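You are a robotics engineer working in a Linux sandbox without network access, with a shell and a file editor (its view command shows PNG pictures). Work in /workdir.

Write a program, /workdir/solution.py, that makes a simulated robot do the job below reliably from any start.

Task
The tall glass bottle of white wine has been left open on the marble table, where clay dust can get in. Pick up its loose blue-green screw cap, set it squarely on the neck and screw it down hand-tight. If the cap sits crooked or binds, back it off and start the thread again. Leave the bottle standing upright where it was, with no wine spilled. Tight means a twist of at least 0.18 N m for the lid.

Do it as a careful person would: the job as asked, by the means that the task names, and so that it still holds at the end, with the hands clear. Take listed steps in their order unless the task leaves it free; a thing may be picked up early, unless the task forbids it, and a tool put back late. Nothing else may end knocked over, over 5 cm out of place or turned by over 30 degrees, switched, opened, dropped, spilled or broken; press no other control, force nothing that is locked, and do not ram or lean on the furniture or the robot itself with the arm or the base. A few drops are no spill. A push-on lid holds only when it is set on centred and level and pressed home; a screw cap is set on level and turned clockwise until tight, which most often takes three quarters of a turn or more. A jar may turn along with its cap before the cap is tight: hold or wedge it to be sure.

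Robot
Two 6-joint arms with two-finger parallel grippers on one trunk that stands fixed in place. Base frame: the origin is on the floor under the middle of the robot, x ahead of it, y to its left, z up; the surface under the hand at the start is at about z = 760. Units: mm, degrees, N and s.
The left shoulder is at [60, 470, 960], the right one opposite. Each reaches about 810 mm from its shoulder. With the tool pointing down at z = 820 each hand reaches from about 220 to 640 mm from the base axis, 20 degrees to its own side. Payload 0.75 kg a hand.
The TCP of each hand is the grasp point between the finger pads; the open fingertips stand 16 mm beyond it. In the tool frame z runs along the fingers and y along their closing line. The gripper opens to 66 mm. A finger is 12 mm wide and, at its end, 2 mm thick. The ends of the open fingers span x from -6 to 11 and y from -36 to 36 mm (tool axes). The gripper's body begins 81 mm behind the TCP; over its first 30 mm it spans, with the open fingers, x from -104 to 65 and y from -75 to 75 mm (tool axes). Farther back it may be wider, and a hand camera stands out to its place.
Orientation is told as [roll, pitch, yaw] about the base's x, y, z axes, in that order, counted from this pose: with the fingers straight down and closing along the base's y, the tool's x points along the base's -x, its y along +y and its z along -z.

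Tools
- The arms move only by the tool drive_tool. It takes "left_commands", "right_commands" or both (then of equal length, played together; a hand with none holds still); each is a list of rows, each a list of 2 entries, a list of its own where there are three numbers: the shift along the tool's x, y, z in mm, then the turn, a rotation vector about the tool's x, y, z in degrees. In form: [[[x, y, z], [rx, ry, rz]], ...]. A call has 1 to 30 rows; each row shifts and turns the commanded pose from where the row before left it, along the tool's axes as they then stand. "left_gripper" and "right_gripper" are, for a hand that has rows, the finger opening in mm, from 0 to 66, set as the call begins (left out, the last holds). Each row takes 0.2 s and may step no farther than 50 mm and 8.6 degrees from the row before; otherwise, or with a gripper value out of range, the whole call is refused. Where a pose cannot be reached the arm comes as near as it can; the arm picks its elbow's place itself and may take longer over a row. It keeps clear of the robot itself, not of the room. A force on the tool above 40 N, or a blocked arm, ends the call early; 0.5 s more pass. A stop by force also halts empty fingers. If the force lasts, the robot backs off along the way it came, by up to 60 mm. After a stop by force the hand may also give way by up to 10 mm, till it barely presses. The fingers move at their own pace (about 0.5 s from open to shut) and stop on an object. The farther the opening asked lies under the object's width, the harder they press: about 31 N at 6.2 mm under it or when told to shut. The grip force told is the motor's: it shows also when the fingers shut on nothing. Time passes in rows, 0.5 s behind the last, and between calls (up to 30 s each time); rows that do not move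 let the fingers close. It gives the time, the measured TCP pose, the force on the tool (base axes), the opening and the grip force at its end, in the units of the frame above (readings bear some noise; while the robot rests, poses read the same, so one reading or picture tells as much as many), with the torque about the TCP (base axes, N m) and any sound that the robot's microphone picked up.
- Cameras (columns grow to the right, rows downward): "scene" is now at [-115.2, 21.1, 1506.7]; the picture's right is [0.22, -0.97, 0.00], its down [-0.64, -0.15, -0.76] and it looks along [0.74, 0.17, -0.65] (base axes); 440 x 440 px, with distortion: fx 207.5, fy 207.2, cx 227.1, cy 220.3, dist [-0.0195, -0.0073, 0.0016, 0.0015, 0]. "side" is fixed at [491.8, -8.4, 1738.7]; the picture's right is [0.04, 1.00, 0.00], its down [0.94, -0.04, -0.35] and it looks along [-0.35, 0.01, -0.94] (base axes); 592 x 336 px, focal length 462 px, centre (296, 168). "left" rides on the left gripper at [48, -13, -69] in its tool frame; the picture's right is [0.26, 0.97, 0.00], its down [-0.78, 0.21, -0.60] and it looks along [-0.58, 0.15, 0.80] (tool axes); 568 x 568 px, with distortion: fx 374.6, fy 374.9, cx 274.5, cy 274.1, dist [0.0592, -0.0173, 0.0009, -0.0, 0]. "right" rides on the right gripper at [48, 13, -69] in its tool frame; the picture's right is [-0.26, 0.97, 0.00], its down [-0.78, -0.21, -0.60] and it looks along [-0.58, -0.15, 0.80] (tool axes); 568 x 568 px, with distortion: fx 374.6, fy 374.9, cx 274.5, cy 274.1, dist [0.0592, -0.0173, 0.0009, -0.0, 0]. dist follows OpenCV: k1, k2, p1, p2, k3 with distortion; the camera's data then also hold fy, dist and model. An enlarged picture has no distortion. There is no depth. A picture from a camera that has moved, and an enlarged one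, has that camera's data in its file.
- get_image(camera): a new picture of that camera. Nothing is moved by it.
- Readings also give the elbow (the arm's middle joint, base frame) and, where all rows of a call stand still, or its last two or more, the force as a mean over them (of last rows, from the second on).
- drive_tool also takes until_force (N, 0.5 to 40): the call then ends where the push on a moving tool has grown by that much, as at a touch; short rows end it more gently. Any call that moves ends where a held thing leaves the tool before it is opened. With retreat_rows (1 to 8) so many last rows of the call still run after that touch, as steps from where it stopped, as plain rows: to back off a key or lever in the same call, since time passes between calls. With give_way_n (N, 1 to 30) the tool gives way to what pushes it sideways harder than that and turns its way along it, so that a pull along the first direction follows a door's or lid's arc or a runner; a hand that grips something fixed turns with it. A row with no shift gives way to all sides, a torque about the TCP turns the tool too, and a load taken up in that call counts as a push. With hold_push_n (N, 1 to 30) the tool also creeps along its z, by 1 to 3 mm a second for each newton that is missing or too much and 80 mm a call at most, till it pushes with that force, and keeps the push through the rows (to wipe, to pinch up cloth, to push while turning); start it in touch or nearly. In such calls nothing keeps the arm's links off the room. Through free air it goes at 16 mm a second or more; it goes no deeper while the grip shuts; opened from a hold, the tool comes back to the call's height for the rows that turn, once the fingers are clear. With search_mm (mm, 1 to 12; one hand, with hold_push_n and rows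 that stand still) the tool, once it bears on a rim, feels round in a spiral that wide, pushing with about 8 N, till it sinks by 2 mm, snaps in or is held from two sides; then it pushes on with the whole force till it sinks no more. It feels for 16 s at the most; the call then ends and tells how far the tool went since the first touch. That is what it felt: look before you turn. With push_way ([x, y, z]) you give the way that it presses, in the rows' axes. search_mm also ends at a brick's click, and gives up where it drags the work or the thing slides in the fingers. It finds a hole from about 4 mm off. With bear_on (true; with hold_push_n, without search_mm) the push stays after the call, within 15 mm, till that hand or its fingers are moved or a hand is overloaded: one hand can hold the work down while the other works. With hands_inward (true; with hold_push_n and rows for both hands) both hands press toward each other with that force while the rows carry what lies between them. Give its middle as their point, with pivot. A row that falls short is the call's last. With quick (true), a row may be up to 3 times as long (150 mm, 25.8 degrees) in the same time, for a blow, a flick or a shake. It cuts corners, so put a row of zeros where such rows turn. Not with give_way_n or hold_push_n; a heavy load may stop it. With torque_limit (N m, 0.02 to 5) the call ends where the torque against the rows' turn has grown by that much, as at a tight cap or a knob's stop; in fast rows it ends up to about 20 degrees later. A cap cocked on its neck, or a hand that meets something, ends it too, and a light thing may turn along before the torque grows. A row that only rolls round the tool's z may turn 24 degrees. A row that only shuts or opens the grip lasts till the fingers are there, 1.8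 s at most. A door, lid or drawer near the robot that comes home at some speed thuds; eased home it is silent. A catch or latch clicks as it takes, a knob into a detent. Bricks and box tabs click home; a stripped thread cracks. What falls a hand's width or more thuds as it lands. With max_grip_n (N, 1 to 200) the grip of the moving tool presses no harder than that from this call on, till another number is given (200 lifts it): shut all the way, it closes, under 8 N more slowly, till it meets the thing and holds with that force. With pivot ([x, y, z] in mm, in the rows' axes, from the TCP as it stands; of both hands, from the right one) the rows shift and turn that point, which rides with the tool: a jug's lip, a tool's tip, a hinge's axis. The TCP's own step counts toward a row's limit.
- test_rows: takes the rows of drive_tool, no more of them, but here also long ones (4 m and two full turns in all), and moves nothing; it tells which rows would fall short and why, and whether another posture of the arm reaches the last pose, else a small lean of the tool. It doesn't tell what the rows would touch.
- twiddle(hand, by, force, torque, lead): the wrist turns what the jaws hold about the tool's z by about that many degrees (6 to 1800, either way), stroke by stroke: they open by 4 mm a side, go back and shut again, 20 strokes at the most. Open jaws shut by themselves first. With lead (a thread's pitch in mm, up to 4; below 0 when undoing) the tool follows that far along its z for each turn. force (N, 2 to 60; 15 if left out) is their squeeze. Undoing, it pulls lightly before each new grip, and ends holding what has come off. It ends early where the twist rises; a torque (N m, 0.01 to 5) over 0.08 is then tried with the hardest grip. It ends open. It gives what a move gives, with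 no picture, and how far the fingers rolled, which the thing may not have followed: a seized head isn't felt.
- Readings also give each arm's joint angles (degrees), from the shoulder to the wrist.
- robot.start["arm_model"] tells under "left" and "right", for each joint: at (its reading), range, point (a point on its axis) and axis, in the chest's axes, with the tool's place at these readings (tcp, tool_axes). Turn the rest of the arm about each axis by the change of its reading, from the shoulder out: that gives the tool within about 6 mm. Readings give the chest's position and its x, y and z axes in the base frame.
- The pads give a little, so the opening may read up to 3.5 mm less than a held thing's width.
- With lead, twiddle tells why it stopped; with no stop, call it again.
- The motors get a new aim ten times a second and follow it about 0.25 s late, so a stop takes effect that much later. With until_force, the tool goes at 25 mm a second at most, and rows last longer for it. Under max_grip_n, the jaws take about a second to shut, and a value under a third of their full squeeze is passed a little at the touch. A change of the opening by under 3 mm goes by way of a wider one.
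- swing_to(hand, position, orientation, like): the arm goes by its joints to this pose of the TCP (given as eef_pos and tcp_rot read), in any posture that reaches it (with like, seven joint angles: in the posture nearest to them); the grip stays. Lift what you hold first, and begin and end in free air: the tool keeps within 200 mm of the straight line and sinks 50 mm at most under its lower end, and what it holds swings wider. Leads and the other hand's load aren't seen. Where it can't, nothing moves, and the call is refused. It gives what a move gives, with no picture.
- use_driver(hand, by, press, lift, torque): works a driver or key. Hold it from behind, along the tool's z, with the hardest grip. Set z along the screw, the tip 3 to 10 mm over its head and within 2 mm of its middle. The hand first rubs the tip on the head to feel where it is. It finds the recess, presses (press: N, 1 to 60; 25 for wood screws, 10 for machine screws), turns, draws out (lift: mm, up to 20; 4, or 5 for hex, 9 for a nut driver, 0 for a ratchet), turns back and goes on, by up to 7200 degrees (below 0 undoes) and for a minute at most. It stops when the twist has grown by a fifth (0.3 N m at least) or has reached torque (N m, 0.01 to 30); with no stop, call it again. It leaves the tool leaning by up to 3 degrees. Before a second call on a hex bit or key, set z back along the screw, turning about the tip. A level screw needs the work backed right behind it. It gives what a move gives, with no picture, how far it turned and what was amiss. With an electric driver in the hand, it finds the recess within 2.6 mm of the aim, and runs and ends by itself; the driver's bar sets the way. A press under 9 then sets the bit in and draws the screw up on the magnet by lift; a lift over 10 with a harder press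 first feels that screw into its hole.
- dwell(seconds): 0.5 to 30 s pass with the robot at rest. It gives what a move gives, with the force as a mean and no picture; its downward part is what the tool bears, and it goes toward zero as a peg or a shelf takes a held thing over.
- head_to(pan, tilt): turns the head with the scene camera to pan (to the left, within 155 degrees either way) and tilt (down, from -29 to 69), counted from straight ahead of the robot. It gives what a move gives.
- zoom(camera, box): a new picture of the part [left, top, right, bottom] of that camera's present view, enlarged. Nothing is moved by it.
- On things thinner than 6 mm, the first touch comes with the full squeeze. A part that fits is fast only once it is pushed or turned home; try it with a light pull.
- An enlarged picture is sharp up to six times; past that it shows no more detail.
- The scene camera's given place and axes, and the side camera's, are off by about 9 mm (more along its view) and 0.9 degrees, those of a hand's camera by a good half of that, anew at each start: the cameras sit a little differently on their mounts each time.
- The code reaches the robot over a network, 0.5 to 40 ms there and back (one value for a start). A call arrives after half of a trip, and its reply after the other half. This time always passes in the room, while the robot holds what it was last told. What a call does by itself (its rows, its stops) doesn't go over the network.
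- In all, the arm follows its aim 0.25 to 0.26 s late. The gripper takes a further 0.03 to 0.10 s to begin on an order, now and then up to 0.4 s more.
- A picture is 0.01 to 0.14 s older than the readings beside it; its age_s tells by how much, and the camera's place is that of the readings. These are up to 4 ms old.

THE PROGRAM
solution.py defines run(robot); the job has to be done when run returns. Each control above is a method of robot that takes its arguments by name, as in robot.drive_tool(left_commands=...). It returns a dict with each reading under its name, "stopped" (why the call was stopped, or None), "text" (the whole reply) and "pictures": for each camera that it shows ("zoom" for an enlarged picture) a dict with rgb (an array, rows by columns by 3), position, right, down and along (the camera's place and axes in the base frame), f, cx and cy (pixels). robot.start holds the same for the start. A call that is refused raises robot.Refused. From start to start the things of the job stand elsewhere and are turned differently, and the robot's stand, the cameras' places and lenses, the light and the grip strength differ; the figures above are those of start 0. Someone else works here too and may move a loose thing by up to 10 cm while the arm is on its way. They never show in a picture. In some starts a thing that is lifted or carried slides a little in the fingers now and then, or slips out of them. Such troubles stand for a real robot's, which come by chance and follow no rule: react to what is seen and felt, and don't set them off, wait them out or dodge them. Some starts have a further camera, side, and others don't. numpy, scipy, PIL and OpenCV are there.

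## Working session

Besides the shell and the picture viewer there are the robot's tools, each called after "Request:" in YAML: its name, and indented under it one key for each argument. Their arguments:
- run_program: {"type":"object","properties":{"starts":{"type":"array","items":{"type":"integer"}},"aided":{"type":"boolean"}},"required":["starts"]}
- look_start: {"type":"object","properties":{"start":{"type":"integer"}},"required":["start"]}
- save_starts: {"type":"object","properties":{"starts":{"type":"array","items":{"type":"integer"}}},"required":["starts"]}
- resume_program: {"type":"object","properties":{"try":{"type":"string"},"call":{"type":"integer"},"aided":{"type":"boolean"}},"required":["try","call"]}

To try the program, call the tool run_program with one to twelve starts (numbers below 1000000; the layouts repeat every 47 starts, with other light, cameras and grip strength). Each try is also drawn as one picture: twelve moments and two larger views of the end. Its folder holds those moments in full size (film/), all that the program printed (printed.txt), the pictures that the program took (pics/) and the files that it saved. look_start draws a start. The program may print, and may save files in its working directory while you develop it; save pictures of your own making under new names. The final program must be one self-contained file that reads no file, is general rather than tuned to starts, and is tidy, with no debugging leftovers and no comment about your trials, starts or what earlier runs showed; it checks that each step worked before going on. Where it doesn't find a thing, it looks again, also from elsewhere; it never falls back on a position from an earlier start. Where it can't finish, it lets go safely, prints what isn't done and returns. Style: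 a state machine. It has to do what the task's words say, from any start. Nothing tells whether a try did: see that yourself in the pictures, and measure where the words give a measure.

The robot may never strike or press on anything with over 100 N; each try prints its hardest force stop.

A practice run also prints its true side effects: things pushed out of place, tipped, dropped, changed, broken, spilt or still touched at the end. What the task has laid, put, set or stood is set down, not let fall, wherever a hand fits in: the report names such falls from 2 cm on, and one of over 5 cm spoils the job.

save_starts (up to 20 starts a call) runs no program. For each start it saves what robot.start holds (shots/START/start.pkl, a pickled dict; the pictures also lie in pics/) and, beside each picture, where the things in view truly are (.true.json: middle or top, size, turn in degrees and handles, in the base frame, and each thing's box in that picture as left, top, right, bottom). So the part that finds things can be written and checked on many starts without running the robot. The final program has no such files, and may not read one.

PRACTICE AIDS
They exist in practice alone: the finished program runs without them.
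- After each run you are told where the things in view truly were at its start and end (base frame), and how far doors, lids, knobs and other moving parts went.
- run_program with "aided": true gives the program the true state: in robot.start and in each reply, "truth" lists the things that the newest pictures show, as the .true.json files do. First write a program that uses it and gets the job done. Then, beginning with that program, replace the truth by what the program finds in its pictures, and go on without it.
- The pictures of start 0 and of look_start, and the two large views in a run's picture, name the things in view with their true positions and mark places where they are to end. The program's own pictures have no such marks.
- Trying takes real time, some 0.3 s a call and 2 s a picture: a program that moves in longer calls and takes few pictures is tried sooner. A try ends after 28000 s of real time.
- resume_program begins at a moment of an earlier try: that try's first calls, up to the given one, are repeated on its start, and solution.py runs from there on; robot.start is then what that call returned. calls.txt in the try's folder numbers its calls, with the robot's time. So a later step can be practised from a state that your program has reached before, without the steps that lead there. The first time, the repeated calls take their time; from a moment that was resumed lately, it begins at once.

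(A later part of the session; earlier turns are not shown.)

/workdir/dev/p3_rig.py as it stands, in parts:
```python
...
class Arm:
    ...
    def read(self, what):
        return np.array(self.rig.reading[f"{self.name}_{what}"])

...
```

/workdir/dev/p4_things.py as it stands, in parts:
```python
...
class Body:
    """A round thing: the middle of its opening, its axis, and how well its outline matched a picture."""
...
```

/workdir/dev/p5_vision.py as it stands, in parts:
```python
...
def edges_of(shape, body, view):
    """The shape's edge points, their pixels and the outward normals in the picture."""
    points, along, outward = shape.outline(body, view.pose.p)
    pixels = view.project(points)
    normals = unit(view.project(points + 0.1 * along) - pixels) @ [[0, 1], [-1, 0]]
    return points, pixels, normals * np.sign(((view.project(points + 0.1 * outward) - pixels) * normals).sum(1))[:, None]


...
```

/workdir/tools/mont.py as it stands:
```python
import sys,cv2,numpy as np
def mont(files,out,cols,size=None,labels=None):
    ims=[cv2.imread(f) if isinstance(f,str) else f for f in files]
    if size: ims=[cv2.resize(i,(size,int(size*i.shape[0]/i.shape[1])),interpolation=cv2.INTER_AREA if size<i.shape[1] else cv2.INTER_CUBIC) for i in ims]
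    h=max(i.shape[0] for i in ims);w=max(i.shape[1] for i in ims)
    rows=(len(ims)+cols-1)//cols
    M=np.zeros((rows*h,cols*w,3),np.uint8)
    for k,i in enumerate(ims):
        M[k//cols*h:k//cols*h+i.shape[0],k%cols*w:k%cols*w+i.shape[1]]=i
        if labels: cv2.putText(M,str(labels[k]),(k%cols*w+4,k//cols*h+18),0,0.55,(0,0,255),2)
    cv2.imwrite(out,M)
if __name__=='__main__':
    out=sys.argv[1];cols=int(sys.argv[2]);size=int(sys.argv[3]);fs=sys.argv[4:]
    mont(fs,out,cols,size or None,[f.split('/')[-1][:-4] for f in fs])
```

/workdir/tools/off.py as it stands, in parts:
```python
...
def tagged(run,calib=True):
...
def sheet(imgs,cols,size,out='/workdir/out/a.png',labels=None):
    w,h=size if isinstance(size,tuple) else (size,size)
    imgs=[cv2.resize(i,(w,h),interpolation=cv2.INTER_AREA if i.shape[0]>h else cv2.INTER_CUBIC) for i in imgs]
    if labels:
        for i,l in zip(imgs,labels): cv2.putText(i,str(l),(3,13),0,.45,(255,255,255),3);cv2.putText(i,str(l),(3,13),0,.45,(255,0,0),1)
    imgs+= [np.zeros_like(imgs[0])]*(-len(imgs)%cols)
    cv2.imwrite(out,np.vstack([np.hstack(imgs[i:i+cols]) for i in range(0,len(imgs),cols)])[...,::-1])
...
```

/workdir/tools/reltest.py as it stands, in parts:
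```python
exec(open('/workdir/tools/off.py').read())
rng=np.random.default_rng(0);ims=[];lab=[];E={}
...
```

```bash
cd /workdir && cat dev/p1_geom.py dev/p3_rig.py
```

```text
import copy
import itertools
from collections import Counter
from dataclasses import dataclass, field

import cv2
import numpy as np
from scipy import ndimage, sparse
from scipy.optimize import least_squares
from scipy.spatial import KDTree
from scipy.spatial.transform import Rotation

UP = np.array([0.0, 0.0, 1.0])
FINGERS_DOWN = np.diag([-1.0, 1.0, -1.0])
JOINTS = [0, 1, 3, 4, 5, 6]
HANDS = ("left", "right")


# ---------------------------------------------------------------- geometry

def unit(v):
    v = np.asarray(v, float)
    return v / np.maximum(np.linalg.norm(v, axis=-1, keepdims=True), 1e-12)


def rot(vector):
    """Rotation matrix of a rotation vector in degrees."""
    return cv2.Rodrigues(np.radians(np.asarray(vector, float)))[0]


def rotvec(matrix):
    return Rotation.from_matrix(matrix).as_rotvec(degrees=True)


def angle_between(a, b):
    return float(np.degrees(np.arccos(np.clip(unit(a) @ unit(b), -1, 1))))


def azimuth(v):
    return float(np.degrees(np.arctan2(v[1], v[0])))


def heading(degrees):
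    return np.array([np.cos(np.radians(degrees)), np.sin(np.radians(degrees)), 0.0])


def wrap(degrees):
    return (degrees + 180.0) % 360.0 - 180.0


def turn_onto(a, b):
    """The shortest rotation vector that turns the direction a onto b."""
    return unit(np.cross(a, b)) * angle_between(a, b)


def leaning(towards, lean):
    """Tool axes with the fingers raised by `lean` from straight down to the compass way `towards`."""
    return rot([0, 0, towards]) @ rot([0, -lean, 0]) @ FINGERS_DOWN


def skew(v):
    out = np.zeros(v.shape[:-1] + (3, 3))
    out[..., 0, 1], out[..., 0, 2], out[..., 1, 2] = -v[..., 2], v[..., 1], -v[..., 0]
    return out - np.swapaxes(out, -1, -2)


@dataclass
class Pose:
    p: np.ndarray
    R: np.ndarray

    def __mul__(self, other):
        return Pose(self.p + self.R @ other.p, self.R @ other.R)

    def inverse(self):
        return Pose(-self.R.T @ self.p, self.R.T)

    def outer(self, points):
        return np.asarray(points, float) @ self.R.T + self.p

    def inner(self, points):
        return (np.asarray(points, float) - self.p) @ self.R

    def shifted(self, by):
        return Pose(self.p + by, self.R)

    def turned(self, vector, about):
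        turn = rot(vector)
        return Pose(about + turn @ (self.p - about), turn @ self.R)

    def minus(self, other):
        """Shift (mm) and turn (degrees), in base axes, that lead from `other` to this pose."""
        return np.r_[self.p - other.p, rotvec(self.R @ other.R.T)]

    def plus(self, step):
        return Pose(self.p + step[:3], rot(step[3:]) @ self.R)


class View:
    """A picture with its lens and the pose of its camera."""

    def __init__(self, camera, picture, joints=None):
        self.camera, self.joints, self.rgb = camera, joints, picture["rgb"]
        self.f = float(picture["f"])
        self.K = np.array([[self.f, 0, picture["cx"] - 0.5],
                           [0, picture.get("fy", self.f), picture["cy"] - 0.5], [0, 0, 1]])
        self.dist = np.array(picture.get("dist", np.zeros(5)), float)
        u, _, vt = np.linalg.svd(np.array([picture["right"], picture["down"], picture["along"]]).T)
        self.told = self.pose = Pose(np.array(picture["position"], float), u @ vt)
        self.size = np.array(self.rgb.shape[1::-1])

    def project(self, points):
        """Pixels of base-frame points; what lies far outside the lens's field lands far off the picture."""
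        local = self.pose.inner(points)
        x = local[..., :2] / np.maximum(local[..., 2:], 1e-3)
        r2 = np.minimum((x * x).sum(-1, keepdims=True), 2.5)
        k1, k2, p1, p2, k3 = self.dist
        tangential = np.array([p2, p1])
        x = x * (1 + r2 * (k1 + r2 * (k2 + r2 * k3)) + 2 * np.clip(x @ tangential, -0.1, 0.1)[..., None]) + r2 * tangential
        return np.clip(x * self.K.diagonal()[:2] + self.K[:2, 2], -3e4, 3e4)

    def normalised(self, pixels):
        return cv2.undistortPoints(np.asarray(pixels, float).reshape(-1, 1, 2), self.K, self.dist)[:, 0]

    def rays(self, pixels):
        x = self.normalised(pixels)
        return unit(np.c_[x, np.ones(len(x))] @ self.pose.R.T)

    def at_height(self, pixel, z):
        ray = self.rays(pixel)[0]
        return self.pose.p + ray * (z - self.pose.p[2]) / min(ray[2], -1e-3)

    def shows(self, pixels, margin=0):
        return ((pixels >= margin) & (pixels <= self.size - 1 - margin)).all(-1)

    def scale(self, point):
        """Pixels per mm at a point."""
        return self.f / max(self.pose.inner(point)[2], 1.0)

    def robot_mask(self, width):
        """The near-black patches at least `width` pixels wide: fingers, arms and the robot's stand."""
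        dark = (self.rgb.max(2) < 75) & (np.ptp(self.rgb, axis=2) < 28)
        return cv2.morphologyEx(dark.astype(np.uint8), cv2.MORPH_OPEN, np.ones((int(width) | 1,) * 2))


class Chain:
    """Kinematics of one arm: three joints that place the wrist and three that meet in it."""

    def __init__(self, model, chest):
        self.axes = unit(np.array(model["axis"])[JOINTS] @ chest.R.T)
        self.points = chest.outer(np.array(model["point"])[JOINTS])
        self.home = chest * Pose(np.array(model["tcp"]), Rotation.from_matrix(np.array(model["tool_axes"]).T).as_matrix())
        self.home, self.axes, self.points = self.frames(-np.array(model["at"])[JOINTS])
        self.limits = np.array(model["range"])[JOINTS]
        self.shoulder, elbow, wrist = self.points[[1, 2, 4]]
        self.upper, self.fore = np.linalg.norm(elbow - self.shoulder), np.linalg.norm(wrist - elbow)
        self.hand = np.linalg.norm(self.home.p - wrist)
        self.crook = angle_between(elbow - self.shoulder, wrist - elbow)

    def frames(self, q):
        """The tool's pose and each joint's axis and point at the joint angles q."""
        link, axes, points = Pose(np.zeros(3), np.eye(3)), [], []
        for axis, point, angle in zip(self.axes, self.points, q):
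            axes.append(link.R @ axis)
            points.append(link.outer(point))
            turn = rot(axis * angle)
            link = link * Pose(point - turn @ point, turn)
        return link * self.home, np.array(axes), np.array(points)

    def pose(self, q):
        return self.frames(q)[0]

    def jacobian(self, q, at=None):
        tool, axes, points = self.frames(q)
        return np.r_[np.radians(np.cross(axes, (tool.p if at is None else at) - points)).T, axes.T]

    def spare_reach(self, pose):
        return self.upper + self.fore - np.linalg.norm(pose.p - self.hand * pose.R[:, 2] - self.shoulder)

    def solutions(self, pose):
        """Elbow-up joint angles for a pose: one set for each way of bending the wrist."""
        reach = pose.p - self.hand * pose.R[:, 2] - self.shoulder
        span = np.linalg.norm(reach)
        if not 100 < span < self.upper + self.fore:
            return []
        at_shoulder, at_wrist = (np.degrees(np.arccos((a * a + span * span - b * b) / (2 * a * span)))
                                 for a, b in ((self.upper, self.fore), (self.fore, self.upper)))
        q = np.zeros(6)
        q[:3] = (azimuth(reach) * self.axes[0, 2], angle_between(reach, UP) - at_shoulder - self.crook,
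                 at_shoulder + at_wrist + self.crook)
        straight, axes, _ = self.frames(q)
        basis = np.array([np.cross(axes[4], axes[3]), axes[4], axes[3]]).T
        turn = basis.T @ pose.R @ straight.R.T @ basis
        roll, bend, spin = np.degrees([np.arctan2(turn[1, 2], turn[0, 2]), np.arccos(np.clip(turn[2, 2], -1, 1)),
                                       np.arctan2(turn[2, 1], -turn[2, 0])])
        sense = np.sign(axes[3] @ axes[5])
        both = [np.r_[q[:3], wrap(np.array([roll + flip, side * bend, sense * (spin + flip)]))]
                for side, flip in ((1, 0), (-1, 180))]
        return [s for s in both if (s > self.limits[:, 0] + 3).all() and (s < self.limits[:, 1] - 3).all()]

    def nearest(self, pose, like):
        return min(self.solutions(pose), key=lambda q: np.abs(q - like).sum(), default=None)


# ---------------------------------------------------------------- the robot

OUT_OF_REACH = "out of reach"


class Trouble(Exception):
    """A step did not work out."""


class Arm:
    """One arm in terms of true tool poses. Its commands lead each joint by what friction holds it back."""

    def __init__(self, rig, name):
        self.rig, self.name, self.chain = rig, name, rig.chains[name]
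        self.command = self.told()
        self.learned = np.zeros((2, 6))
        self.shut = False

    def read(self, what):
        return np.array(self.rig.reading[f"{self.name}_{what}"])

    def told(self):
        turn = Rotation.from_euler("xyz", self.read("tcp_rot"), degrees=True).as_matrix()
        return Pose(self.read("eef_pos"), turn @ FINGERS_DOWN)

    def joints(self):
        return self.read("joint angles")[JOINTS]

    def opening(self):
        return float(self.read("gripper_width"))

    def grips(self):
        return self.shut and self.opening() > 15

    def offsets(self):
        return self.rig.calibration.offsets(self.name)

    def tool(self):
        return self.rig.calibration.true(self.name, self.joints(), self.told())

    def posture(self, told=None):
        """True joint angles, finer than their readings, for the told pose or one near it."""
        q = self.joints()
        for _ in range(2):
            miss = (told or self.told()).minus(self.chain.pose(q))
            q = q + np.linalg.lstsq(np.r_[self.chain.jacobian(q), 0.03 * np.eye(6)], np.r_[miss, np.zeros(6)], rcond=None)[0]
        return q + self.offsets()

    def postures(self, poses):
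        """True joint angles along true poses, each nearest to the one before."""
        out, q = [], self.posture()
        for pose in poses:
            q = self.chain.nearest(pose, q)
            if q is None:
                raise Trouble(f"the {self.name} arm cannot reach {np.round(pose.p)}")
            out.append(q)
        return out

    def leads(self, q):
        """How far a command must lead each joint to move it down (first row) or up (second row)."""
        lever = np.hypot(*(self.chain.frames(q)[2][4] - self.chain.shoulder)[:2]) - 250
        middle, half = [0, -0.0035 * lever, -0.1, 0, 0, 0], [0.15, 0.8 + 0.0017 * lever, 0.5, 0.2, 0.3, 0.2]
        return middle + np.outer([-1, 1], half) + self.learned

    def aims(self, route, speed):
        """Aims through true postures at `speed` mm a row, and the sense in which each joint moves last."""
        q, aims, sense = self.posture(), [], np.zeros(6, int)
        lead = self.posture(self.command) - q
        for goal in route:
            fine = [self.chain.pose(between) for between in np.linspace(q, goal, 9)]
            steps = 8 * np.array([b.minus(a) for a, b in zip(fine, fine[1:])])
            count = max(np.linalg.norm(steps[:, :3], axis=1).max() / speed, np.abs(goal - q).max() / 9,
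                        np.linalg.norm(steps[:, 3:], axis=1).max() / min(7.0, 0.4 * speed + 2))
            moving = np.abs(goal - q) > 0.02
            sense[moving] = np.sign(goal - q)[moving]
            for between in np.linspace(q, goal, int(count) + 2)[1:]:
                lead = np.where(sense, np.choose(sense > 0, self.leads(between)), lead)
                aims.append(self.chain.pose(between + lead - self.offsets()))
            q = goal
        return aims, sense

    def rows(self, aims):
        rows, last = [], self.command
        for aim in aims:
            way = aim.minus(last)
            count = int(max(np.linalg.norm(way[:3]) / 48, np.linalg.norm(way[3:]) / 8.3)) + 1
            poses = [last.plus(way * share) for share in np.linspace(0, 1, count + 1)]
            steps = [a.inverse() * b for a, b in zip(poses, poses[1:])]
            rows += [[step.p.tolist(), rotvec(step.R).tolist()] for step in steps]
            last = aim
        return rows

    def drive(self, aims, **options):
        """Play aims (poses as the motors count them). Returns why it stopped, if it did."""
        return self.rig.drive({self: aims}, **options)

    def go(self, route, speed=30.0, learn=0.0):
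        """Move through true postures; `learn` is the share of the last miss that is put down to friction."""
        aims, sense = self.aims(route, speed)
        before, stopped = self.posture(), self.drive(aims)
        if stopped and stopped != OUT_OF_REACH:
            raise Trouble(f"the {self.name} arm was stopped: {stopped}")
        if not stopped:
            miss = (route[-1] - self.posture()) * sense
            miss = np.where(np.abs(self.posture() - before) < 0.05, np.maximum(miss, 0.15), miss)
            self.learned[(sense > 0).astype(int), range(6)] += learn * sense * np.clip(miss, -0.8, 0.8)
            self.learned = np.clip(self.learned, -1.2, 1.2)
        return stopped

    def swing(self, route):
        """Go by the joints. Past a straight wrist the robot has to find its own way."""
        if self.go(route, learn=0.5):
            q = route[-1] - self.offsets()
            aim = self.chain.pose(q)
            turn = Rotation.from_matrix(aim.R @ FINGERS_DOWN).as_euler("xyz", degrees=True)
            stopped = self.rig.call("swing_to", hand=self.name, position=aim.p.tolist(), orientation=turn.tolist(),
                                    like=np.insert(q, 2, 0.0).tolist())["stopped"]
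            self.command = self.told() if stopped else aim
            if stopped:
                raise Trouble(f"the {self.name} arm was stopped: {stopped}")

    def line(self, goal, speed=15.0, learn=0.5):
        """Go straight to a true pose."""
        start = self.tool()
        way = goal.minus(start)
        count = int(max(np.linalg.norm(way[:3]) / speed, np.linalg.norm(way[3:]) / 5)) + 1
        route = self.postures([start.plus(way * share) for share in np.linspace(0, 1, count + 1)[1:]])
        self.go(route, 1.6 * speed + 8, learn)

    def correct(self, goal, height, learn=0.7):
        """One small move toward a true pose. The sticky lifting joints rest while the height is good enough."""
        q, miss = self.posture(), goal.minus(self.tool())
        weights = np.array([3, 3, 1.5 if abs(miss[2]) > height else 0.2, 1.2, 1.2, 1.2])
        jacobian, free = self.chain.jacobian(q) * weights[:, None], np.ones(6)
        for least in (0, 0.06, 0.06):
            step = np.linalg.lstsq(np.r_[jacobian * free, 0.3 * np.eye(6)], np.r_[miss * weights, np.zeros(6)], rcond=None)[0]
            free *= np.abs(step) > least * np.array([0.5, 2, 2.5, 1.5, 1.5, 3])
        self.go([q + step * free], 8.0, learn)

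    def settle(self, goal, across=0.7, height=1.5, tries=8):
        """Correct the command until the tool stands at a true pose. Returns what is missing."""
        for _ in range(tries):
            miss = goal.minus(self.tool())
            if np.hypot(*miss[:2]) < across and abs(miss[2]) < height and np.linalg.norm(miss[3:]) < 1.5:
                break
            self.correct(goal, height)
        return goal.minus(self.tool())

    def ease(self):
        """Stop straining against friction and against what the hand holds or touches."""
        q = self.posture()
        self.drive([self.chain.pose(q + self.leads(q).mean(0) - self.offsets())])

    def grip(self, opening):
        """Set the fingers and wait for them. Returns the opening that they reach."""
        self.shut = opening == 0
        self.drive([self.command] * 3, **{f"{self.name}_gripper": opening})
        return self.opening()


class Rig:
    """The robot's arms, cameras and latest readings."""

    def __init__(self, robot):
        self.robot, self.reading = robot, dict(robot.start)
        chest = Pose(np.array(self.reading["chest position"]), np.array(self.reading["chest axes"]).T)
        self.chains = {hand: Chain(self.reading["arm_model"][hand], chest) for hand in HANDS}
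        self.calibration = Calibration(self.chains)
        self.arms = {hand: Arm(self, hand) for hand in HANDS}
        self.lenses = {}

    def call(self, control, **arguments):
        reply = getattr(self.robot, control)(**arguments)
        self.reading.update(reply)
        return reply

    def _view(self, camera, picture):
        view = View(camera, picture, self.arms[camera].joints() if camera in HANDS else None)
        view.pose = self.calibration.camera_pose(view)
        return view

    def look(self, camera):
        view = self._view(camera, self.call("get_image", camera=camera)["pictures"][camera])
        self.lenses[camera] = view, self.arms[camera].told() if camera in HANDS else None
        return view

    def lens(self, camera):
        """The camera's whole field as it stands now, with an old picture in it."""
        view, tool = self.lenses[camera]
        view = copy.copy(view)
        if camera in HANDS:
            view.told, view.joints = self.arms[camera].told() * tool.inverse() * view.told, self.arms[camera].joints()
        view.pose = self.calibration.camera_pose(view)
        return view

    def zoom(self, camera, points, margin):
        """An enlarged picture of some points and `margin` mm round them."""
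        lens, points = self.lens(camera), np.atleast_2d(points)
        pixels = np.clip(lens.project(points), 0, lens.size)
        half = np.ptp(pixels, axis=0).max() / 2 + margin * lens.scale(points.mean(0))
        half = np.clip(half, lens.size.max() / 12, lens.size.min() / 2 - 1)
        middle = np.clip((pixels.min(0) + pixels.max(0)) / 2, half + 0.5, lens.size - half - 0.5)
        box = np.r_[middle - half, middle + half].tolist()
        return self._view(camera, self.call("zoom", camera=camera, box=box)["pictures"]["zoom"])

    def turn_head(self, pan, tilt):
        self.call("head_to", pan=pan, tilt=tilt)
        self.look("scene")

    def drive(self, aims, **options):
        """Play the aims of one arm or of both. Returns why it stopped, if it did."""
        rows = {arm: arm.rows(path) for arm, path in aims.items()}
        length, stopped = max(map(len, rows.values())), None
        for first in range(0, length, 30):
            part = {f"{arm.name}_commands": (own + [[[0, 0, 0], [0, 0, 0]]] * (length - len(own)))[first:first + 30]
                    for arm, own in rows.items()}
            reply = self.call("drive_tool", **part, **options)
            stopped = reply["stopped"] or (OUT_OF_REACH if OUT_OF_REACH in reply["text"] else None)
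            if stopped:
                break
        for arm, path in aims.items():
            arm.command = arm.told() if stopped else path[-1]
        return stopped
```

```bash
cd /workdir && cat dev/p4_things.py dev/p5_vision.py
```

```text
# ---------------------------------------------------------------- the things

TABLE = 760.0
CAP_RADIUS, CAP_HEIGHT = 16.5, 24.0
BOTTLE_HEIGHT = 296.0
BOTTLE_PROFILE = np.array([(4, 39.3), (120, 39.4), (140, 37.0), (165, 30.3), (190, 24.3), (215, 17.8), (235, 14.0),
                           (274, 13.4), (292, 14.1)])
SEAT_DEPTH = 17.5


def bottle_radius(height):
    return np.maximum(np.interp(height, *BOTTLE_PROFILE.T), 15.5)


@dataclass
class Body:
    """A round thing: the middle of its opening, its axis, and how well its outline matched a picture."""
    p: np.ndarray
    axis: np.ndarray = field(default_factory=UP.copy)
    match: float = 0.0

    def seen_from(self, pose):
        return Body(pose.inner(self.p), self.axis @ pose.R, self.match)

    def carried_by(self, pose):
        return Body(pose.outer(self.p), pose.R @ self.axis, self.match)

    @property
    def middle(self):
        return self.p + CAP_HEIGHT / 2 * self.axis

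    @property
    def tilt(self):
        return angle_between(self.axis, UP)


@dataclass
class Shape:
    """Edges of a round thing. Walls are (radius, height, radius, height). Rings are (radius, height, rounding, kind):
    "top" and "bottom" end the thing, and "near" is a ridge that shows on the camera's side."""
    walls: list
    rings: list
    spacing: float = 1.0

    def outline(self, body, eye):
        """Points on the edges seen from `eye`, the edges' directions and the outward directions there."""
        above = (eye - body.p) @ body.axis
        toward = eye - body.p - above * body.axis
        distance, toward = np.linalg.norm(toward), unit(toward)
        side, parts = np.cross(body.axis, toward), []
        for r0, h0, r1, h1 in self.walls:
            count = max(int(abs(h1 - h0) / self.spacing), 1)
            share, slope = (np.arange(count) + 0.5) / count, (r1 - r0) / (h1 - h0)
            r, h = r0 + (r1 - r0) * share, h0 + (h1 - h0) * share
            turn = np.arccos(np.clip((r - slope * (h - above)) / distance, -1, 1))
            parts += [np.c_[r, h, sign * turn, np.full((count, 3), (slope, 0, 1)), np.zeros(count)] for sign in (1, -1)]
        for r, h, rounding, kind in self.rings:
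            rim, end = np.arccos(min(r / distance, 1)), {"top": 1, "bottom": -1, "near": 0}[kind]
            first, last = (-rim - 0.4, rim + 0.4) if kind == "near" else (
                (rim, 2 * np.pi - rim) if end * (above - h) > 0 else (-rim, rim))
            count = int(np.pi * (r + rounding) / self.spacing)
            turn = first + (last - first) * (np.arange(count) + 0.5) / count
            grazing = unit(np.c_[np.full(count, abs(above - h)), end * np.abs(distance * np.cos(turn) - r)])
            parts.append(np.c_[(r, h) + rounding * grazing, turn, np.full((count, 4), (0, 1, 0, end))])
        r, h, turn, d_radius, d_turn, d_height, end = np.concatenate(parts).T[..., None]
        radial, around = np.cos(turn) * toward + np.sin(turn) * side, np.cos(turn) * side - np.sin(turn) * toward
        return body.p + r * radial + h * body.axis, d_radius * radial + d_turn * around + d_height * body.axis, \
            radial + end * body.axis


CAP_WALLS, CAP_TOP = [(15.6, 3.5, 15.6, 16.5), (15.9, 18.5, 15.9, 22)], (14.4, 22.3, 1.5, "top")
CAP = Shape(CAP_WALLS + [(15.45, -2, 15.45, 1)], [CAP_TOP, (14.4, -2.7, 0.9, "bottom")])
CAP_ON_TABLE = Shape(CAP_WALLS, [CAP_TOP, (15.6, 0.2, 0, "bottom")])
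COLLAR = Shape([(13.4, -46, 13.4, -30)], [(15.3, -25.5, 0, "near")])
NECK = Shape(COLLAR.walls + [(14.1, -16.5, 14.1, -4.5), (13.25, -23.5, 13.25, -19.5)], COLLAR.rings + [(13.4, -2.85, 0, "top")])
BOTTLE = Shape([(r0, h0 - BOTTLE_HEIGHT, r1, h1 - BOTTLE_HEIGHT) for (h0, r0), (h1, r1) in zip(BOTTLE_PROFILE, BOTTLE_PROFILE[1:])],
               NECK.rings + [(35, 4 - BOTTLE_HEIGHT, 4, "bottom")], 3.0)


# ---------------------------------------------------------------- vision

GOOD_MATCH = 0.4


def sample(image, pixels):
    pixels = np.asarray(pixels, np.float32)
    return cv2.remap(image, pixels[..., 0], pixels[..., 1], cv2.INTER_LINEAR, borderMode=cv2.BORDER_REPLICATE)


def tealness(colours):
    """Near 1 on the cap's blue-green, about 0 on greys and lower on warm colours."""
    red, green, blue = np.moveaxis(colours, -1, 0)
    return ((green + blue) / 2 - 0.35 * np.abs(green - blue) - red) / (colours.max(-1) + 18)


def wine_likeness(colours):
    red, green, blue = np.moveaxis(colours, -1, 0)
    return (np.minimum(red, green) - blue - np.abs(red - green)) / (colours.max(-1) + 18)


def edges_of(shape, body, view):
    """The shape's edge points, their pixels and the outward normals in the picture."""
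    points, along, outward = shape.outline(body, view.pose.p)
    pixels = view.project(points)
    normals = unit(view.project(points + 0.1 * along) - pixels) @ [[0, 1], [-1, 0]]
    return points, pixels, normals * np.sign(((view.project(points + 0.1 * outward) - pixels) * normals).sum(1))[:, None]


class Edges:
    """How much a picture looks like an edge at given pixels, across given outward normals."""

    def __init__(self, view, blur, robot):
        self.view, self.blur, self.robot = view, max(blur, 0.8), robot.astype(np.float32)
        self.colours = cv2.GaussianBlur(view.rgb.astype(np.float32), (0, 0), self.blur)
        self.faint = 0.1 * np.percentile(self.colours[::4, ::4], 90) + 3

    def across(self, pixels, normals, distance):
        return sample(self.colours, pixels - distance * normals), sample(self.colours, pixels + distance * normals)

    def in_sight(self, pixels, normals):
        return self.view.shows(pixels, 2) * (1 - sample(self.robot, pixels - (2 * self.blur + 1) * normals))

    def __call__(self, pixels, normals):
        inside, outside = self.across(pixels, normals, self.blur)
        step = np.linalg.norm(inside - outside, axis=-1)
        return step / (step + self.faint) * self.in_sight(pixels, normals) * self.likeness(pixels, normals)


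class GlassEdges(Edges):
    """Glass is darker than what lies behind it, unless that is dark itself."""

    def likeness(self, pixels, normals):
        inside, outside = self.across(pixels, normals, 1.5 * self.blur)
        darker = (outside - inside).mean(-1) / self.faint
        return np.maximum(np.clip(0.6 + 2 * darker, 0.3, 1), np.clip(1.3 - outside.mean(-1) / (4 * self.faint), 0, 0.8))


class CapEdges(Edges):
    """The cap's colour lies on the inside only."""

    def likeness(self, pixels, normals):
        inside, outside = map(tealness, self.across(pixels, normals, 2.2 * self.blur + 1))
        return np.clip((inside - outside - 0.02) / 0.12, 0, 1) * np.clip((0.13 - outside) / 0.1, 0.1, 1)


def slide(shape, body, edges, reach, depth):
    """Places, up to `reach` mm across the view and `depth` mm along it, where the outline matches best."""
    view, found = edges.view, []
    eye, distance, span = view.pose.p, np.linalg.norm(body.p - view.pose.p), reach * view.scale(body.p)
    steps = np.linspace(-span, span, 2 * min(int(span / (1.3 * edges.blur)), 60) + 3)
    shifts = np.stack(np.meshgrid(steps, steps), -1).reshape(-1, 2)
    count = int(depth / (0.035 * distance) + 0.5)
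    for farther in distance * (1 + 0.035 * np.arange(-count, count + 1)):
        _, pixels, normals = edges_of(shape, Body(eye + farther * unit(body.p - eye), body.axis), view)
        every = slice(None, None, max(len(pixels) // 60, 1))
        scores = edges(pixels[every, None] + shifts, normals[every, None]).mean(0)
        grid = scores.reshape(len(steps), -1)
        for best in np.flatnonzero((grid == ndimage.maximum_filter(grid, 5)) & (grid > 0.85 * grid.max())):
            found.append(Body(eye + farther * view.rays(view.project(body.p) + shifts[best])[0], body.axis, scores[best]))
    return sorted(found, key=lambda place: -place.match)


def fit(shape, body, levels, guess, sigma):
    """Refine a body's place and tilt on ever finer edges. `sigma`: how far x, y, z and tilt may be off the guess."""
    prior, view = 1 / np.r_[sigma, sigma[3], sigma[3]] ** 2, levels[0].view
    for edges in np.repeat(levels, 3):
        scale, spread = view.scale(body.p), 1.6 * edges.blur
        points, pixels, normals = edges_of(shape, body, view)
        offsets = np.linspace(-2.4 * spread, 2.4 * spread, 21)
        strength = edges(pixels[:, None] + offsets[:, None] * normals[:, None], normals[:, None])
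        peaks = (strength[:, 1:-1] >= strength[:, :-2]) & (strength[:, 1:-1] > strength[:, 2:])
        merit = peaks * strength[:, 1:-1] ** 2 * np.exp(-0.5 * (offsets[1:-1] / spread) ** 2)
        rows, best = np.arange(len(points)), merit.argmax(1)
        a, b, c = (strength[rows, best + i] for i in range(3))
        miss = offsets[best + 1] + (offsets[1] - offsets[0]) * np.clip((a - c) / np.minimum(2 * (a + c - 2 * b), -1e-6), -0.5, 0.5)
        weight = merit[rows, best] / (1 + (miss / spread) ** 2) / ((0.2 * scale) ** 2 + 0.5)
        gain = np.stack([((view.project(points + 0.1 * e) - pixels) * normals).sum(1) * 10 for e in np.eye(3)], 1)
        gain = np.c_[gain, np.radians(np.cross(points - body.p, gain))]
        off = np.r_[body.p - guess.p, turn_onto(guess.axis, body.axis)]
        step = np.linalg.solve(np.diag(prior) + gain.T * weight @ gain, gain.T @ (weight * miss) - prior * off)
        shown = max(edges.in_sight(pixels[:, None], normals[:, None]).sum(), 0.6 * len(points))
        body = Body(body.p + step[:3], rot(step[3:]) @ body.axis, np.sqrt(merit[rows, best]).sum() / shown)
    return body


def locate(shape, view, guess, reach, tilt=1.0, height=None):
    """The best fit of a shape within `reach` mm of a guess, which may be off by about `tilt` and `height`."""
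    scale, kind = view.scale(guess.p), CapEdges if shape in (CAP, CAP_ON_TABLE) else GlassEdges
    if not view.shows(view.project(guess.p), -reach * scale - 0.3 * view.size[0]) or scale > 25:
        return Body(guess.p, guess.axis)
    robot = view.robot_mask(max(5 * scale, 3))
    levels = [kind(view, blur * shape.spacing * scale, robot) for blur in (0.55, 0.3, 0.15)]
    sigma = np.array([0.6 * reach, 0.6 * reach, height or 0.6 * reach, tilt])
    depth = 1.5 / np.linalg.norm(unit(guess.p - view.pose.p) / sigma[:3])
    starts = slide(shape, guess, levels[0], reach, depth)[:4] or [guess]
    return max((fit(shape, start, levels, guess, sigma) for start in starts), key=lambda body: body.match)


def bottle_places(view):
    """Where on the table a picture shows the bottle's outline round the wine's colour, the likeliest first."""
    edges, found = GlassEdges(view, 1.0, view.robot_mask(7)), []
    wine = np.clip(wine_likeness(edges.colours) / 0.3, 0, 1)
    offsets = np.array(list(itertools.product(np.arange(-48, 50, 6), np.arange(-48, 50, 4), [0])))
    for x, y in itertools.product(range(150, 700, 100), range(-500, 550, 100)):
        mouth = np.array([x, y, TABLE + BOTTLE_HEIGHT])
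        points, _, normals = edges_of(BOTTLE, Body(mouth), view)
        scores = edges(view.project(points[::4, None] + offsets), normals[::4, None]).mean(0)
        core = mouth - np.outer(np.linspace(0.6, 0.75, 4) * BOTTLE_HEIGHT, UP)
        scores *= 0.4 + 0.6 * sample(wine, view.project(core[:, None] + offsets)).mean(0)
        found.append(Body(mouth + offsets[scores.argmax()], match=scores.max()))
    return sorted(found, key=lambda place: -place.match)


def teal_spots(view):
    """Middle pixel and area of each patch in the cap's colour, the largest first."""
    colours = cv2.GaussianBlur(view.rgb.astype(np.float32), (0, 0), 1.0)
    teal = (tealness(colours) > 0.3) & (np.abs(colours[..., 1] - colours[..., 2]) < 0.28 * colours.max(-1))
    labels, count = ndimage.label(ndimage.binary_fill_holes(ndimage.binary_opening(teal, iterations=2)))
    spots = [(np.argwhere(labels == n).mean(0)[::-1], (labels == n).sum()) for n in range(1, count + 1)]
    return sorted(spots, key=lambda spot: -spot[1])


def cap_places(view):
    """Where on the table a picture shows a patch of the cap's colour and size, the likeliest first."""
    found = []
    for pixel, area in teal_spots(view):
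        middle = view.at_height(pixel, TABLE + CAP_HEIGHT / 2)
        share = area / (2 * CAP_RADIUS * view.scale(middle)) ** 2
        if 0.15 < share < 2.2 and 50 < middle[0] < 800 and abs(middle[1]) < 800:
            found.append(Body(middle - CAP_HEIGHT / 2 * UP, match=-abs(np.log(share / 0.8))))
    return sorted(found, key=lambda place: -place.match)


def fused(measurements):
    """One vector from several, each given with its line of sight and its errors sideways, upward and along that."""
    total, weighted = np.zeros((3, 3)), np.zeros(3)
    for value, sight, sigma in measurements:
        sideways = unit(np.cross(sight, UP))
        axes = np.array([sideways, np.cross(sideways, unit(sight)), unit(sight)]) / np.array(sigma)[:, None]
        total, weighted = total + axes.T @ axes, weighted + axes.T @ axes @ value
    return np.linalg.solve(total, weighted)
```

```bash
cd /workdir && cat dev/p6_plan.py; cat dev/harness.py; cat tools/off.py; cat build.sh
```

```text
# ---------------------------------------------------------------- planning

HAND_BOXES = [((-27, 27), (-76, 76), (-112, -80)), ((-106, -27), (-25, 25), (-135, -81)),
              ((27, 66), (-28, 28), (-105, -60)), ((-40, 40), (-35, 35), (-230, -112))]
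HAND_BODY = np.array([point for box in HAND_BOXES for point in
                      itertools.product(*(np.linspace(low, high, (high - low) // 18 + 2) for low, high in box))])
HELD_CAP = np.array(list(itertools.product((-10, 8, 26), (-16, 0, 16), (-6, 13, 32))))
FULLY_OPEN, LOOSE = 66.0, 50.0
HOLD_DEPTH = 53.0
HOLD_RUN_UP, PICK_RUN_UP = 75.0, 80.0


def finger_points(opening):
    return np.array([(x, side * (opening / 2 + thick * (3 + 25 * s)), 16 - 86 * s) for s in np.linspace(0, 1, 8)
                     for x in np.linspace(-6 - 30 * s, 11 + 25 * s, 3) for thick in (0, 1) for side in (1, -1)])


def hand_points(opening):
    return np.r_[HAND_BODY, finger_points(opening)]


def bottle_clearance(points, mouth):
    above = points[:, 2] - mouth[2]
    beside = np.hypot(*(points[:, :2] - mouth[:2]).T) - bottle_radius(BOTTLE_HEIGHT + above)
    return np.where(above > 0, np.hypot(np.maximum(beside, 0), above), beside).min()


def backed_off(pose, distance):
    return pose.shifted(-distance * pose.R[:, 2])


def pick_pose(cap, axes):
    """The tool's pose for a cap on the table: near the fingertips, which stay clear of the table."""
    return Pose(cap + 9.5 * UP - 6.5 * axes[:, 2], axes)


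def carrying_pose(held, rim, towards, lean):
    """The tool's pose that has the held cap upright with the middle of its opening at `rim`."""
    axes = leaning(towards, lean)
    axes = rot(turn_onto(axes @ held.axis, UP)) @ axes
    return Pose(rim - axes @ held.p, axes)


def turning_pose(cap, towards, lean):
    """The tool's pose for a cap on the neck: deep in the fingers and clear of the glass."""
    return Pose(cap + 3.0 * UP, leaning(towards, lean))


def holding_pose(mouth, towards, lean):
    return Pose(mouth - HOLD_DEPTH * UP, leaning(towards, lean))


@dataclass
class Plan:
    """The capper works with its fingers at `lean` and turns from the first compass way of `stroke` to the second.
    The helper watches, and takes the neck from the way and lean in `hold` if it can reach it."""
    capper: str
    helper: str
    lean: float
    stroke: tuple
    hold: tuple
    merit: float


class Planner:
    """Chooses the hands, their ways of approach and paths that keep clear of the bottle and of each other."""

    def __init__(self, chains):
        self.chains = chains

    def posture(self, hand, pose, spare=20.0):
        """Joint angles with the least wrist roll for a pose that is neither far out nor cramped, else None."""
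        chain = self.chains[hand]
        wrist = pose.p - chain.hand * pose.R[:, 2] - chain.shoulder
        if chain.spare_reach(pose) < spare or np.hypot(*wrist[:2]) < 125:
            return None
        options = [q for q in chain.solutions(pose) if -95 < q[4] < 116]
        return min(options, key=lambda q: abs(q[3]) + abs(q[5]), default=None)

    def straight_way(self, hand, point):
        return azimuth(point - self.chains[hand].shoulder)

    def holds(self, hand, mouth):
        """Ways to take the neck from the side, each with its drawback."""
        straight = self.straight_way(hand, mouth)
        for lean, turn in itertools.product((90, 78), (0, 15, -15, 30, -30)):
            pose = holding_pose(mouth, straight + turn, lean)
            if all(self.posture(hand, backed_off(pose, d), 15) is not None for d in (0, HOLD_RUN_UP)):
                if bottle_clearance(pose.outer(HAND_BODY), mouth) > 12:
                    yield (straight + turn, lean), 0.2 * abs(turn) + 0.5 * (90 - lean)

    def watching_pose(self, plan, mouth):
        """Where the helper's camera has a near side view of the neck."""
        if plan.hold:
            return backed_off(holding_pose(mouth, *plan.hold), HOLD_RUN_UP)
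        for distance, turn, lean in itertools.product(range(130, 560, 20), (0, 20, -20, 40, -40), (85, 70)):
            pose = backed_off(holding_pose(mouth, self.straight_way(plan.helper, mouth) + turn, lean), distance)
            if self.posture(plan.helper, pose) is not None:
                return pose
        raise Trouble("no place to watch the neck from")

    def turning_ways(self, hand, mouth, lean):
        """Compass ways from which the hand can work on the neck and hover over it."""
        straight = self.straight_way(hand, mouth)
        for way in straight + np.arange(-100, 101, 5):
            postures = [self.posture(hand, turning_pose(mouth + height * UP, way, lean), spare)
                        for height, spare in ((-8, 30), (60, 8))]
            if all(q is not None and abs(q[4]) > 15 for q in postures):
                yield way

    def plans(self, mouth):
        """Ways to do the job at the bottle, the best first."""
        found = []
        for (capper, helper), lean in itertools.product((HANDS, HANDS[::-1]), (45, 53)):
            ways = list(self.turning_ways(capper, mouth, lean))
            if not ways:
                continue
            capping = [turning_pose(mouth - 8 * UP, way, lean).outer(hand_points(LOOSE)) for way in ways]
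            for hold, drawback in [*self.holds(helper, mouth), (None, 60)]:
                free = ways
                if hold:
                    holding = KDTree(holding_pose(mouth, *hold).outer(hand_points(26)))
                    gaps = [holding.query(points, distance_upper_bound=25)[0] for points in capping]
                    free = [way for way, gap in zip(ways, gaps) if gap.min() > 8 and gap[:len(HAND_BODY)].min() > 20]
                for (i, low), (j, high) in itertools.combinations(enumerate(free), 2):
                    if 5 <= j - i <= 10 and high - low < 5 * (j - i) + 1:
                        skewed = abs((low + high) / 2 - self.straight_way(capper, mouth))
                        spare = min(self.chains[capper].spare_reach(turning_pose(mouth, way, lean)) for way in (low, high))
                        merit = high - low - drawback - 0.2 * skewed - (lean - 45) + 0.2 * min(spare, 70)
                        found.append(Plan(capper, helper, lean, (high, low), hold, merit))
        return sorted(found, key=lambda plan: -plan.merit)

    def pick(self, hand, cap, lean, mouth):
        """The best pose to take the cap from the table, and its merit."""
        best, distance = (None, -np.inf), np.linalg.norm(cap - self.chains[hand].shoulder)
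        for turn in range(-70, 71, 10):
            pose = pick_pose(cap, leaning(self.straight_way(hand, cap) + turn, lean))
            stations = [pose, backed_off(pose, PICK_RUN_UP / 2), backed_off(pose, PICK_RUN_UP)]
            postures = [self.posture(hand, station) for station in stations]
            if any(q is None for q in postures):
                continue
            swept = np.concatenate([station.outer(hand_points(FULLY_OPEN)) for station in stations])
            room, beyond = bottle_clearance(swept, mouth), max(swept[:, 0].max() - max(cap[0], mouth[0]) - 45, 0)
            straight_wrist = max(14 - min(abs(q[4]) for q in postures), 0) * (2.0 if turn else 0.3)
            merit = min(room, 20) + 0.3 * min(room, 40) - 0.15 * abs(turn) - straight_wrist - 0.04 * distance - 0.5 * beyond
            if room > 8 and merit > best[1]:
                best = pose, merit
        return best

    def choose(self, cap, mouth):
        """The plan and the pick that go best together."""
        options = {}
        for plan in self.plans(mouth):
            if (plan.capper, plan.lean) not in options:
                pose, merit = self.pick(plan.capper, cap, plan.lean, mouth)
                options[plan.capper, plan.lean] = plan.merit + merit, plan, pose
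        merit, plan, pose = max(options.values(), key=lambda option: option[0], default=(0, None, None))
        if pose is None:
            raise Trouble("no hand can take the cap and bring it to the neck")
        return plan, pose

    def clearance(self, hand, q, shape, mouth, other):
        tool, _, joints = self.chains[hand].frames(q)
        points = tool.outer(shape)
        forearm = np.linspace(joints[2], joints[4], 10)
        return min(bottle_clearance(points, mouth), bottle_clearance(forearm, mouth) - 45, points[:, 2].min() - TABLE,
                   other.query(points, distance_upper_bound=60)[0].min(), 60)

    def route(self, hand, start, goal, shape, mouth, other):
        """Postures that lead from `start` to `goal` clear of the bottle, the table and the other hand's points."""
        chain, other = self.chains[hand], KDTree(other)

        def room(a, b):
            count = int(np.abs(b - a).max() / 4) + 3
            return min(self.clearance(hand, q, shape, mouth, other) for q in np.linspace(a, b, count))

        def detours(q):
            pose = chain.pose(q)
            inward = unit((chain.shoulder - pose.p) * [1, 1, 0])
            level = unit(pose.R[:, 2] * [1, 1, 0] + 1e-3 * inward)
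            shifts = [70 * UP, -60 * level, 70 * inward, 100 * UP - 60 * level, 130 * UP + 110 * inward,
                      max(mouth[2] + 70 - pose.p[2], 40) * UP]
            return [[]] + [[via] for via in (chain.nearest(pose.shifted(shift), q) for shift in shifts) if via is not None]

        wanted = min(30, room(start, start) - 4, room(goal, goal) - 4)
        routes = sorted((a + b + [goal] for a in detours(start) for b in detours(goal)), key=len)
        best, most = None, 5.0
        for route in routes:
            least = min(room(a, b) for a, b in zip([start] + route, route))
            if least >= wanted:
                return route
            if least > most:
                best, most = route, least
        if best is None:
            raise Trouble(f"no clear path for the {hand} hand")
        return best


# ---- development harness
_out=None;_rec=None
def _say(*a): print(f"[{len(_rec.log)-1}]",*a,file=_out);_out.flush()
_locate=locate
def locate(shape,view,guess,reach,tilt=1.0,height=None):
    b=_locate(shape,view,guess,reach,tilt,height);n=[k for k in('CAP','CAP_ON_TABLE','NECK','COLLAR','BOTTLE') if globals()[k] is shape][0]
    _say(f'     {view.camera[0]} {n} {b.match:.2f}',b.p.round(1),'d',(b.p-guess.p).round(1),f'tilt {b.tilt:.1f}')
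    _rec.log[-1][1].setdefault('fits',[]).append((n,b.p,b.axis,b.match,guess.p,guess.axis,reach,tilt,height));return b
def _wrap(name,state):
    f=getattr(Job,name)
    def g(self,*a,**k):
        if state: _say(name.upper(),f"t={self.rig.reading['t']:.0f}",_rec.tr());_rec.log[-1][1]['before']=name
        try: r=f(self,*a,**k)
        except Exception as e: _say('  !!',name,repr(e));raise
        if name=='survey': _say(self.rig.calibration.values.round(1).tolist());_pickle.dump(self.rig.calibration.values,open('cal.pkl','wb'))
        if name=='adopt': _say('  ',self.plan)
        elif name=='turn_to': self._tw=getattr(self,'_tw',[])+[r]
        elif name=='stroke':
            n=round(r[0]/(a[0][0]-a[0][1]));_say('   stroke',round(r[0]),r[1],(np.array(self._tw[-n:])-a[1][:n]).round(2),self.capper.opening(),self.capper.read('gripper_force'),'drift',a[2].round(1),_rec.tr())
        elif not state: _say('  ',name,*[np.round(x,2) for x in r],_rec.tr())
        return r
    g.__name__=name;setattr(Job,name,g)
for _n in 'survey find approach pick watch carry align seat come_to_cap hold screw inspect back_off lift_off set_down recover finish give_up'.split(): _wrap(_n,True)
for _n in 'adopt turn_to stroke measure_carried measure_on_neck'.split(): _wrap(_n,False)
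def run(robot):
    global _out,_rec
    _rec=Rec(robot);_out=open('diag.txt','w')
    try: Job(_rec).run()
    finally: _say('END',_rec.tr());_rec.save();_out.close()
import pickle,sys,glob,time
import numpy as np
np.set_printoptions(precision=2,suppress=True,linewidth=190)
for f in sorted(glob.glob('/workdir/dev/p[0-9]*.py')): exec(compile(open(f).read(),f,'exec'))
def loadlog(run):
    L=pickle.load(open(f'/workdir/runs/{run}/log.pkl','rb'))
    for n,k,d in L:
        for c in (d.get('pictures') or {}).values():
            if isinstance(c['rgb'],bytes): c['rgb']=cv2.imdecode(np.frombuffer(c['rgb'],np.uint8),1)
    return L
def chains_of(st):
    chest=Pose(np.array(st['chest position']),np.array(st['chest axes']).T)
    return {h:Chain(st['arm_model'][h],chest) for h in HANDS}
def views_of(L):
    last={};out=[]
    for k,(n,a,d) in enumerate(L):
        last.update(d)
        for cn,c in (d.get('pictures') or {}).items():
            cam=a['camera'] if cn=='zoom' else cn
            v=View(cam,c,np.array(last[cam+'_joint angles'])[JOINTS] if cam in HANDS else None);v.k=k;v.zoom=cn=='zoom';v.last=dict(last);out.append(v)
    return out
def told(d,h): return Pose(np.array(d[h+'_eef_pos']),Rotation.from_euler('xyz',d[h+'_tcp_rot'],degrees=True).as_matrix()@FINGERS_DOWN)
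sys.path.insert(0,'/workdir/tools')
from mont import mont
def calibrated(run,nsurvey=24):
    L=loadlog(run);ch=chains_of(L[0][2]);V=[v for v in views_of(L) if v.camera!='side' and v.k>0]
    c=Calibration(ch);S=[v for v in V if v.k<=nsurvey+2 and (v.camera in HANDS or v.zoom)];c.fit(S)
    for v in V:
        if v not in S: v.pose=c.camera_pose(v)
    return L,V,c,S
def rectify(v,B,z0,z1,half,s):
    d=unit((B-v.pose.p)*[1,1,0]);side=np.cross(d,UP)
    zz,xx=np.meshgrid(np.arange(z1,z0,-1/s),np.arange(-half,half,1/s),indexing='ij')
    u=v.project(B*[1,1,0]+zz[...,None]*UP+xx[...,None]*side).astype(np.float32)
    return cv2.remap(v.rgb,u[...,0],u[...,1],cv2.INTER_CUBIC)[...,::-1].copy()
def tagged(run,calib=True):
    L=loadlog(run);ch=chains_of(L[0][2]);V=[v for v in views_of(L) if v.camera!='side' and v.k>0]
    for v in V:
        v.tag=L[v.k][1].get('tag');v.truth={}
        for n,a,d in L[:v.k+1]:
            for t in d.get('truth') or []: v.truth[t['name']]=t
    c=Calibration(ch);f=f'/workdir/runs/{run}/cal.pkl'
    import os
    if calib:
        if os.path.exists(f): c.values=pickle.load(open(f,'rb'))
        else:
            for h in HANDS:
                S=[v for v in V if v.tag=='survey' and v.camera==h];c.fit_fingers(S,told(S[-1].last,h),S[-1].last[h+'_gripper_width'])
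            c.fit([v for v in V if v.tag in('survey','tile')]);pickle.dump(c.values,open(f,'wb'))
    for v in V:
        v.pose=c.camera_pose(v)
        if v.camera in HANDS: v.tool=c.true(v.camera,v.joints,told(v.last,v.camera));v.opening=v.last[v.camera+'_gripper_width']
    return L,V,c
def sheet(imgs,cols,size,out='/workdir/out/a.png',labels=None):
    w,h=size if isinstance(size,tuple) else (size,size)
    imgs=[cv2.resize(i,(w,h),interpolation=cv2.INTER_AREA if i.shape[0]>h else cv2.INTER_CUBIC) for i in imgs]
    if labels:
        for i,l in zip(imgs,labels): cv2.putText(i,str(l),(3,13),0,.45,(255,255,255),3);cv2.putText(i,str(l),(3,13),0,.45,(255,0,0),1)
    imgs+= [np.zeros_like(imgs[0])]*(-len(imgs)%cols)
    cv2.imwrite(out,np.vstack([np.hstack(imgs[i:i+cols]) for i in range(0,len(imgs),cols)])[...,::-1])
def overlay(shape,body,view,k=2,crop=True):
    px=edges_of(shape,body,view)[1];im=cv2.resize((255*(view.rgb/255.)**.75).astype(np.uint8),None,fx=k,fy=k,interpolation=cv2.INTER_CUBIC)
    r=max(10,int(np.ptp(px,axis=0).max()*k/22))
    for p in px: cv2.circle(im,tuple(((p+.5)*k*16-8).astype(int).tolist()),r,(255,0,0),-1,cv2.LINE_AA,4)
    if crop:
        c=(px.min(0)+px.max(0))/2*k;h=int(min(np.ptp(px,axis=0).max()*k*.65,600))+4;im=cv2.getRectSubPix(im,(2*h,2*h),tuple(np.clip(c,0,view.size[0]*k-1)))
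    return im
def TB(v): return np.r_[v.truth['white wine bottle']['centre'][:2],1056.]
def TC(v): return np.array(v.truth['lid']['centre'])
R23=['023_start%d'%s for s in range(103,110)]
#!/bin/bash
cd /workdir
if [ "$1" = final ]; then cat dev/p[0-9]*.py > solution.py; else cat dev/p[0-9]*.py dev/rec.py dev/harness.py $(for n in "$@"; do echo dev/$n.py; done) > solution.py; fi
python3 -m py_compile solution.py; date
```

```bash
cd /workdir && cat > tools/fits.py <<'EOF'
import sys
exec(open('/workdir/tools/off.py').read())
run=sys.argv[1];ks=[int(a) for a in sys.argv[2:]]
L,V,c=tagged(run);ims=[];labs=[]
for v in V:
    if v.k in ks:
        im=(255*(v.rgb/255.)**.8).astype(np.uint8).copy();k=2
        im=cv2.resize(im,None,fx=k,fy=k,interpolation=cv2.INTER_CUBIC);lab=f'{v.k}{v.camera[0]}'
        for f in L[v.k][1].get('fits',[]):
            px=edges_of(globals()[f[0]],Body(f[1],f[2]),v)[1];lab+=f' {f[0]} {f[3]:.2f}'
            for p in px: cv2.circle(im,tuple(((p+.5)*k*16-8).astype(int).tolist()),40,(255,0,0) if 'CAP' in f[0] else (255,0,255),-1,cv2.LINE_AA,4)
        ims.append(im);labs.append(lab)
n=len(ims);cols=min(n,3 if n<7 else 4);sheet(ims,cols,min(1400//cols,600),labels=labs)
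EOF
python3 tools/fits.py 024_start110 93 101 127 142 153 162
```

```text
(no output)
```

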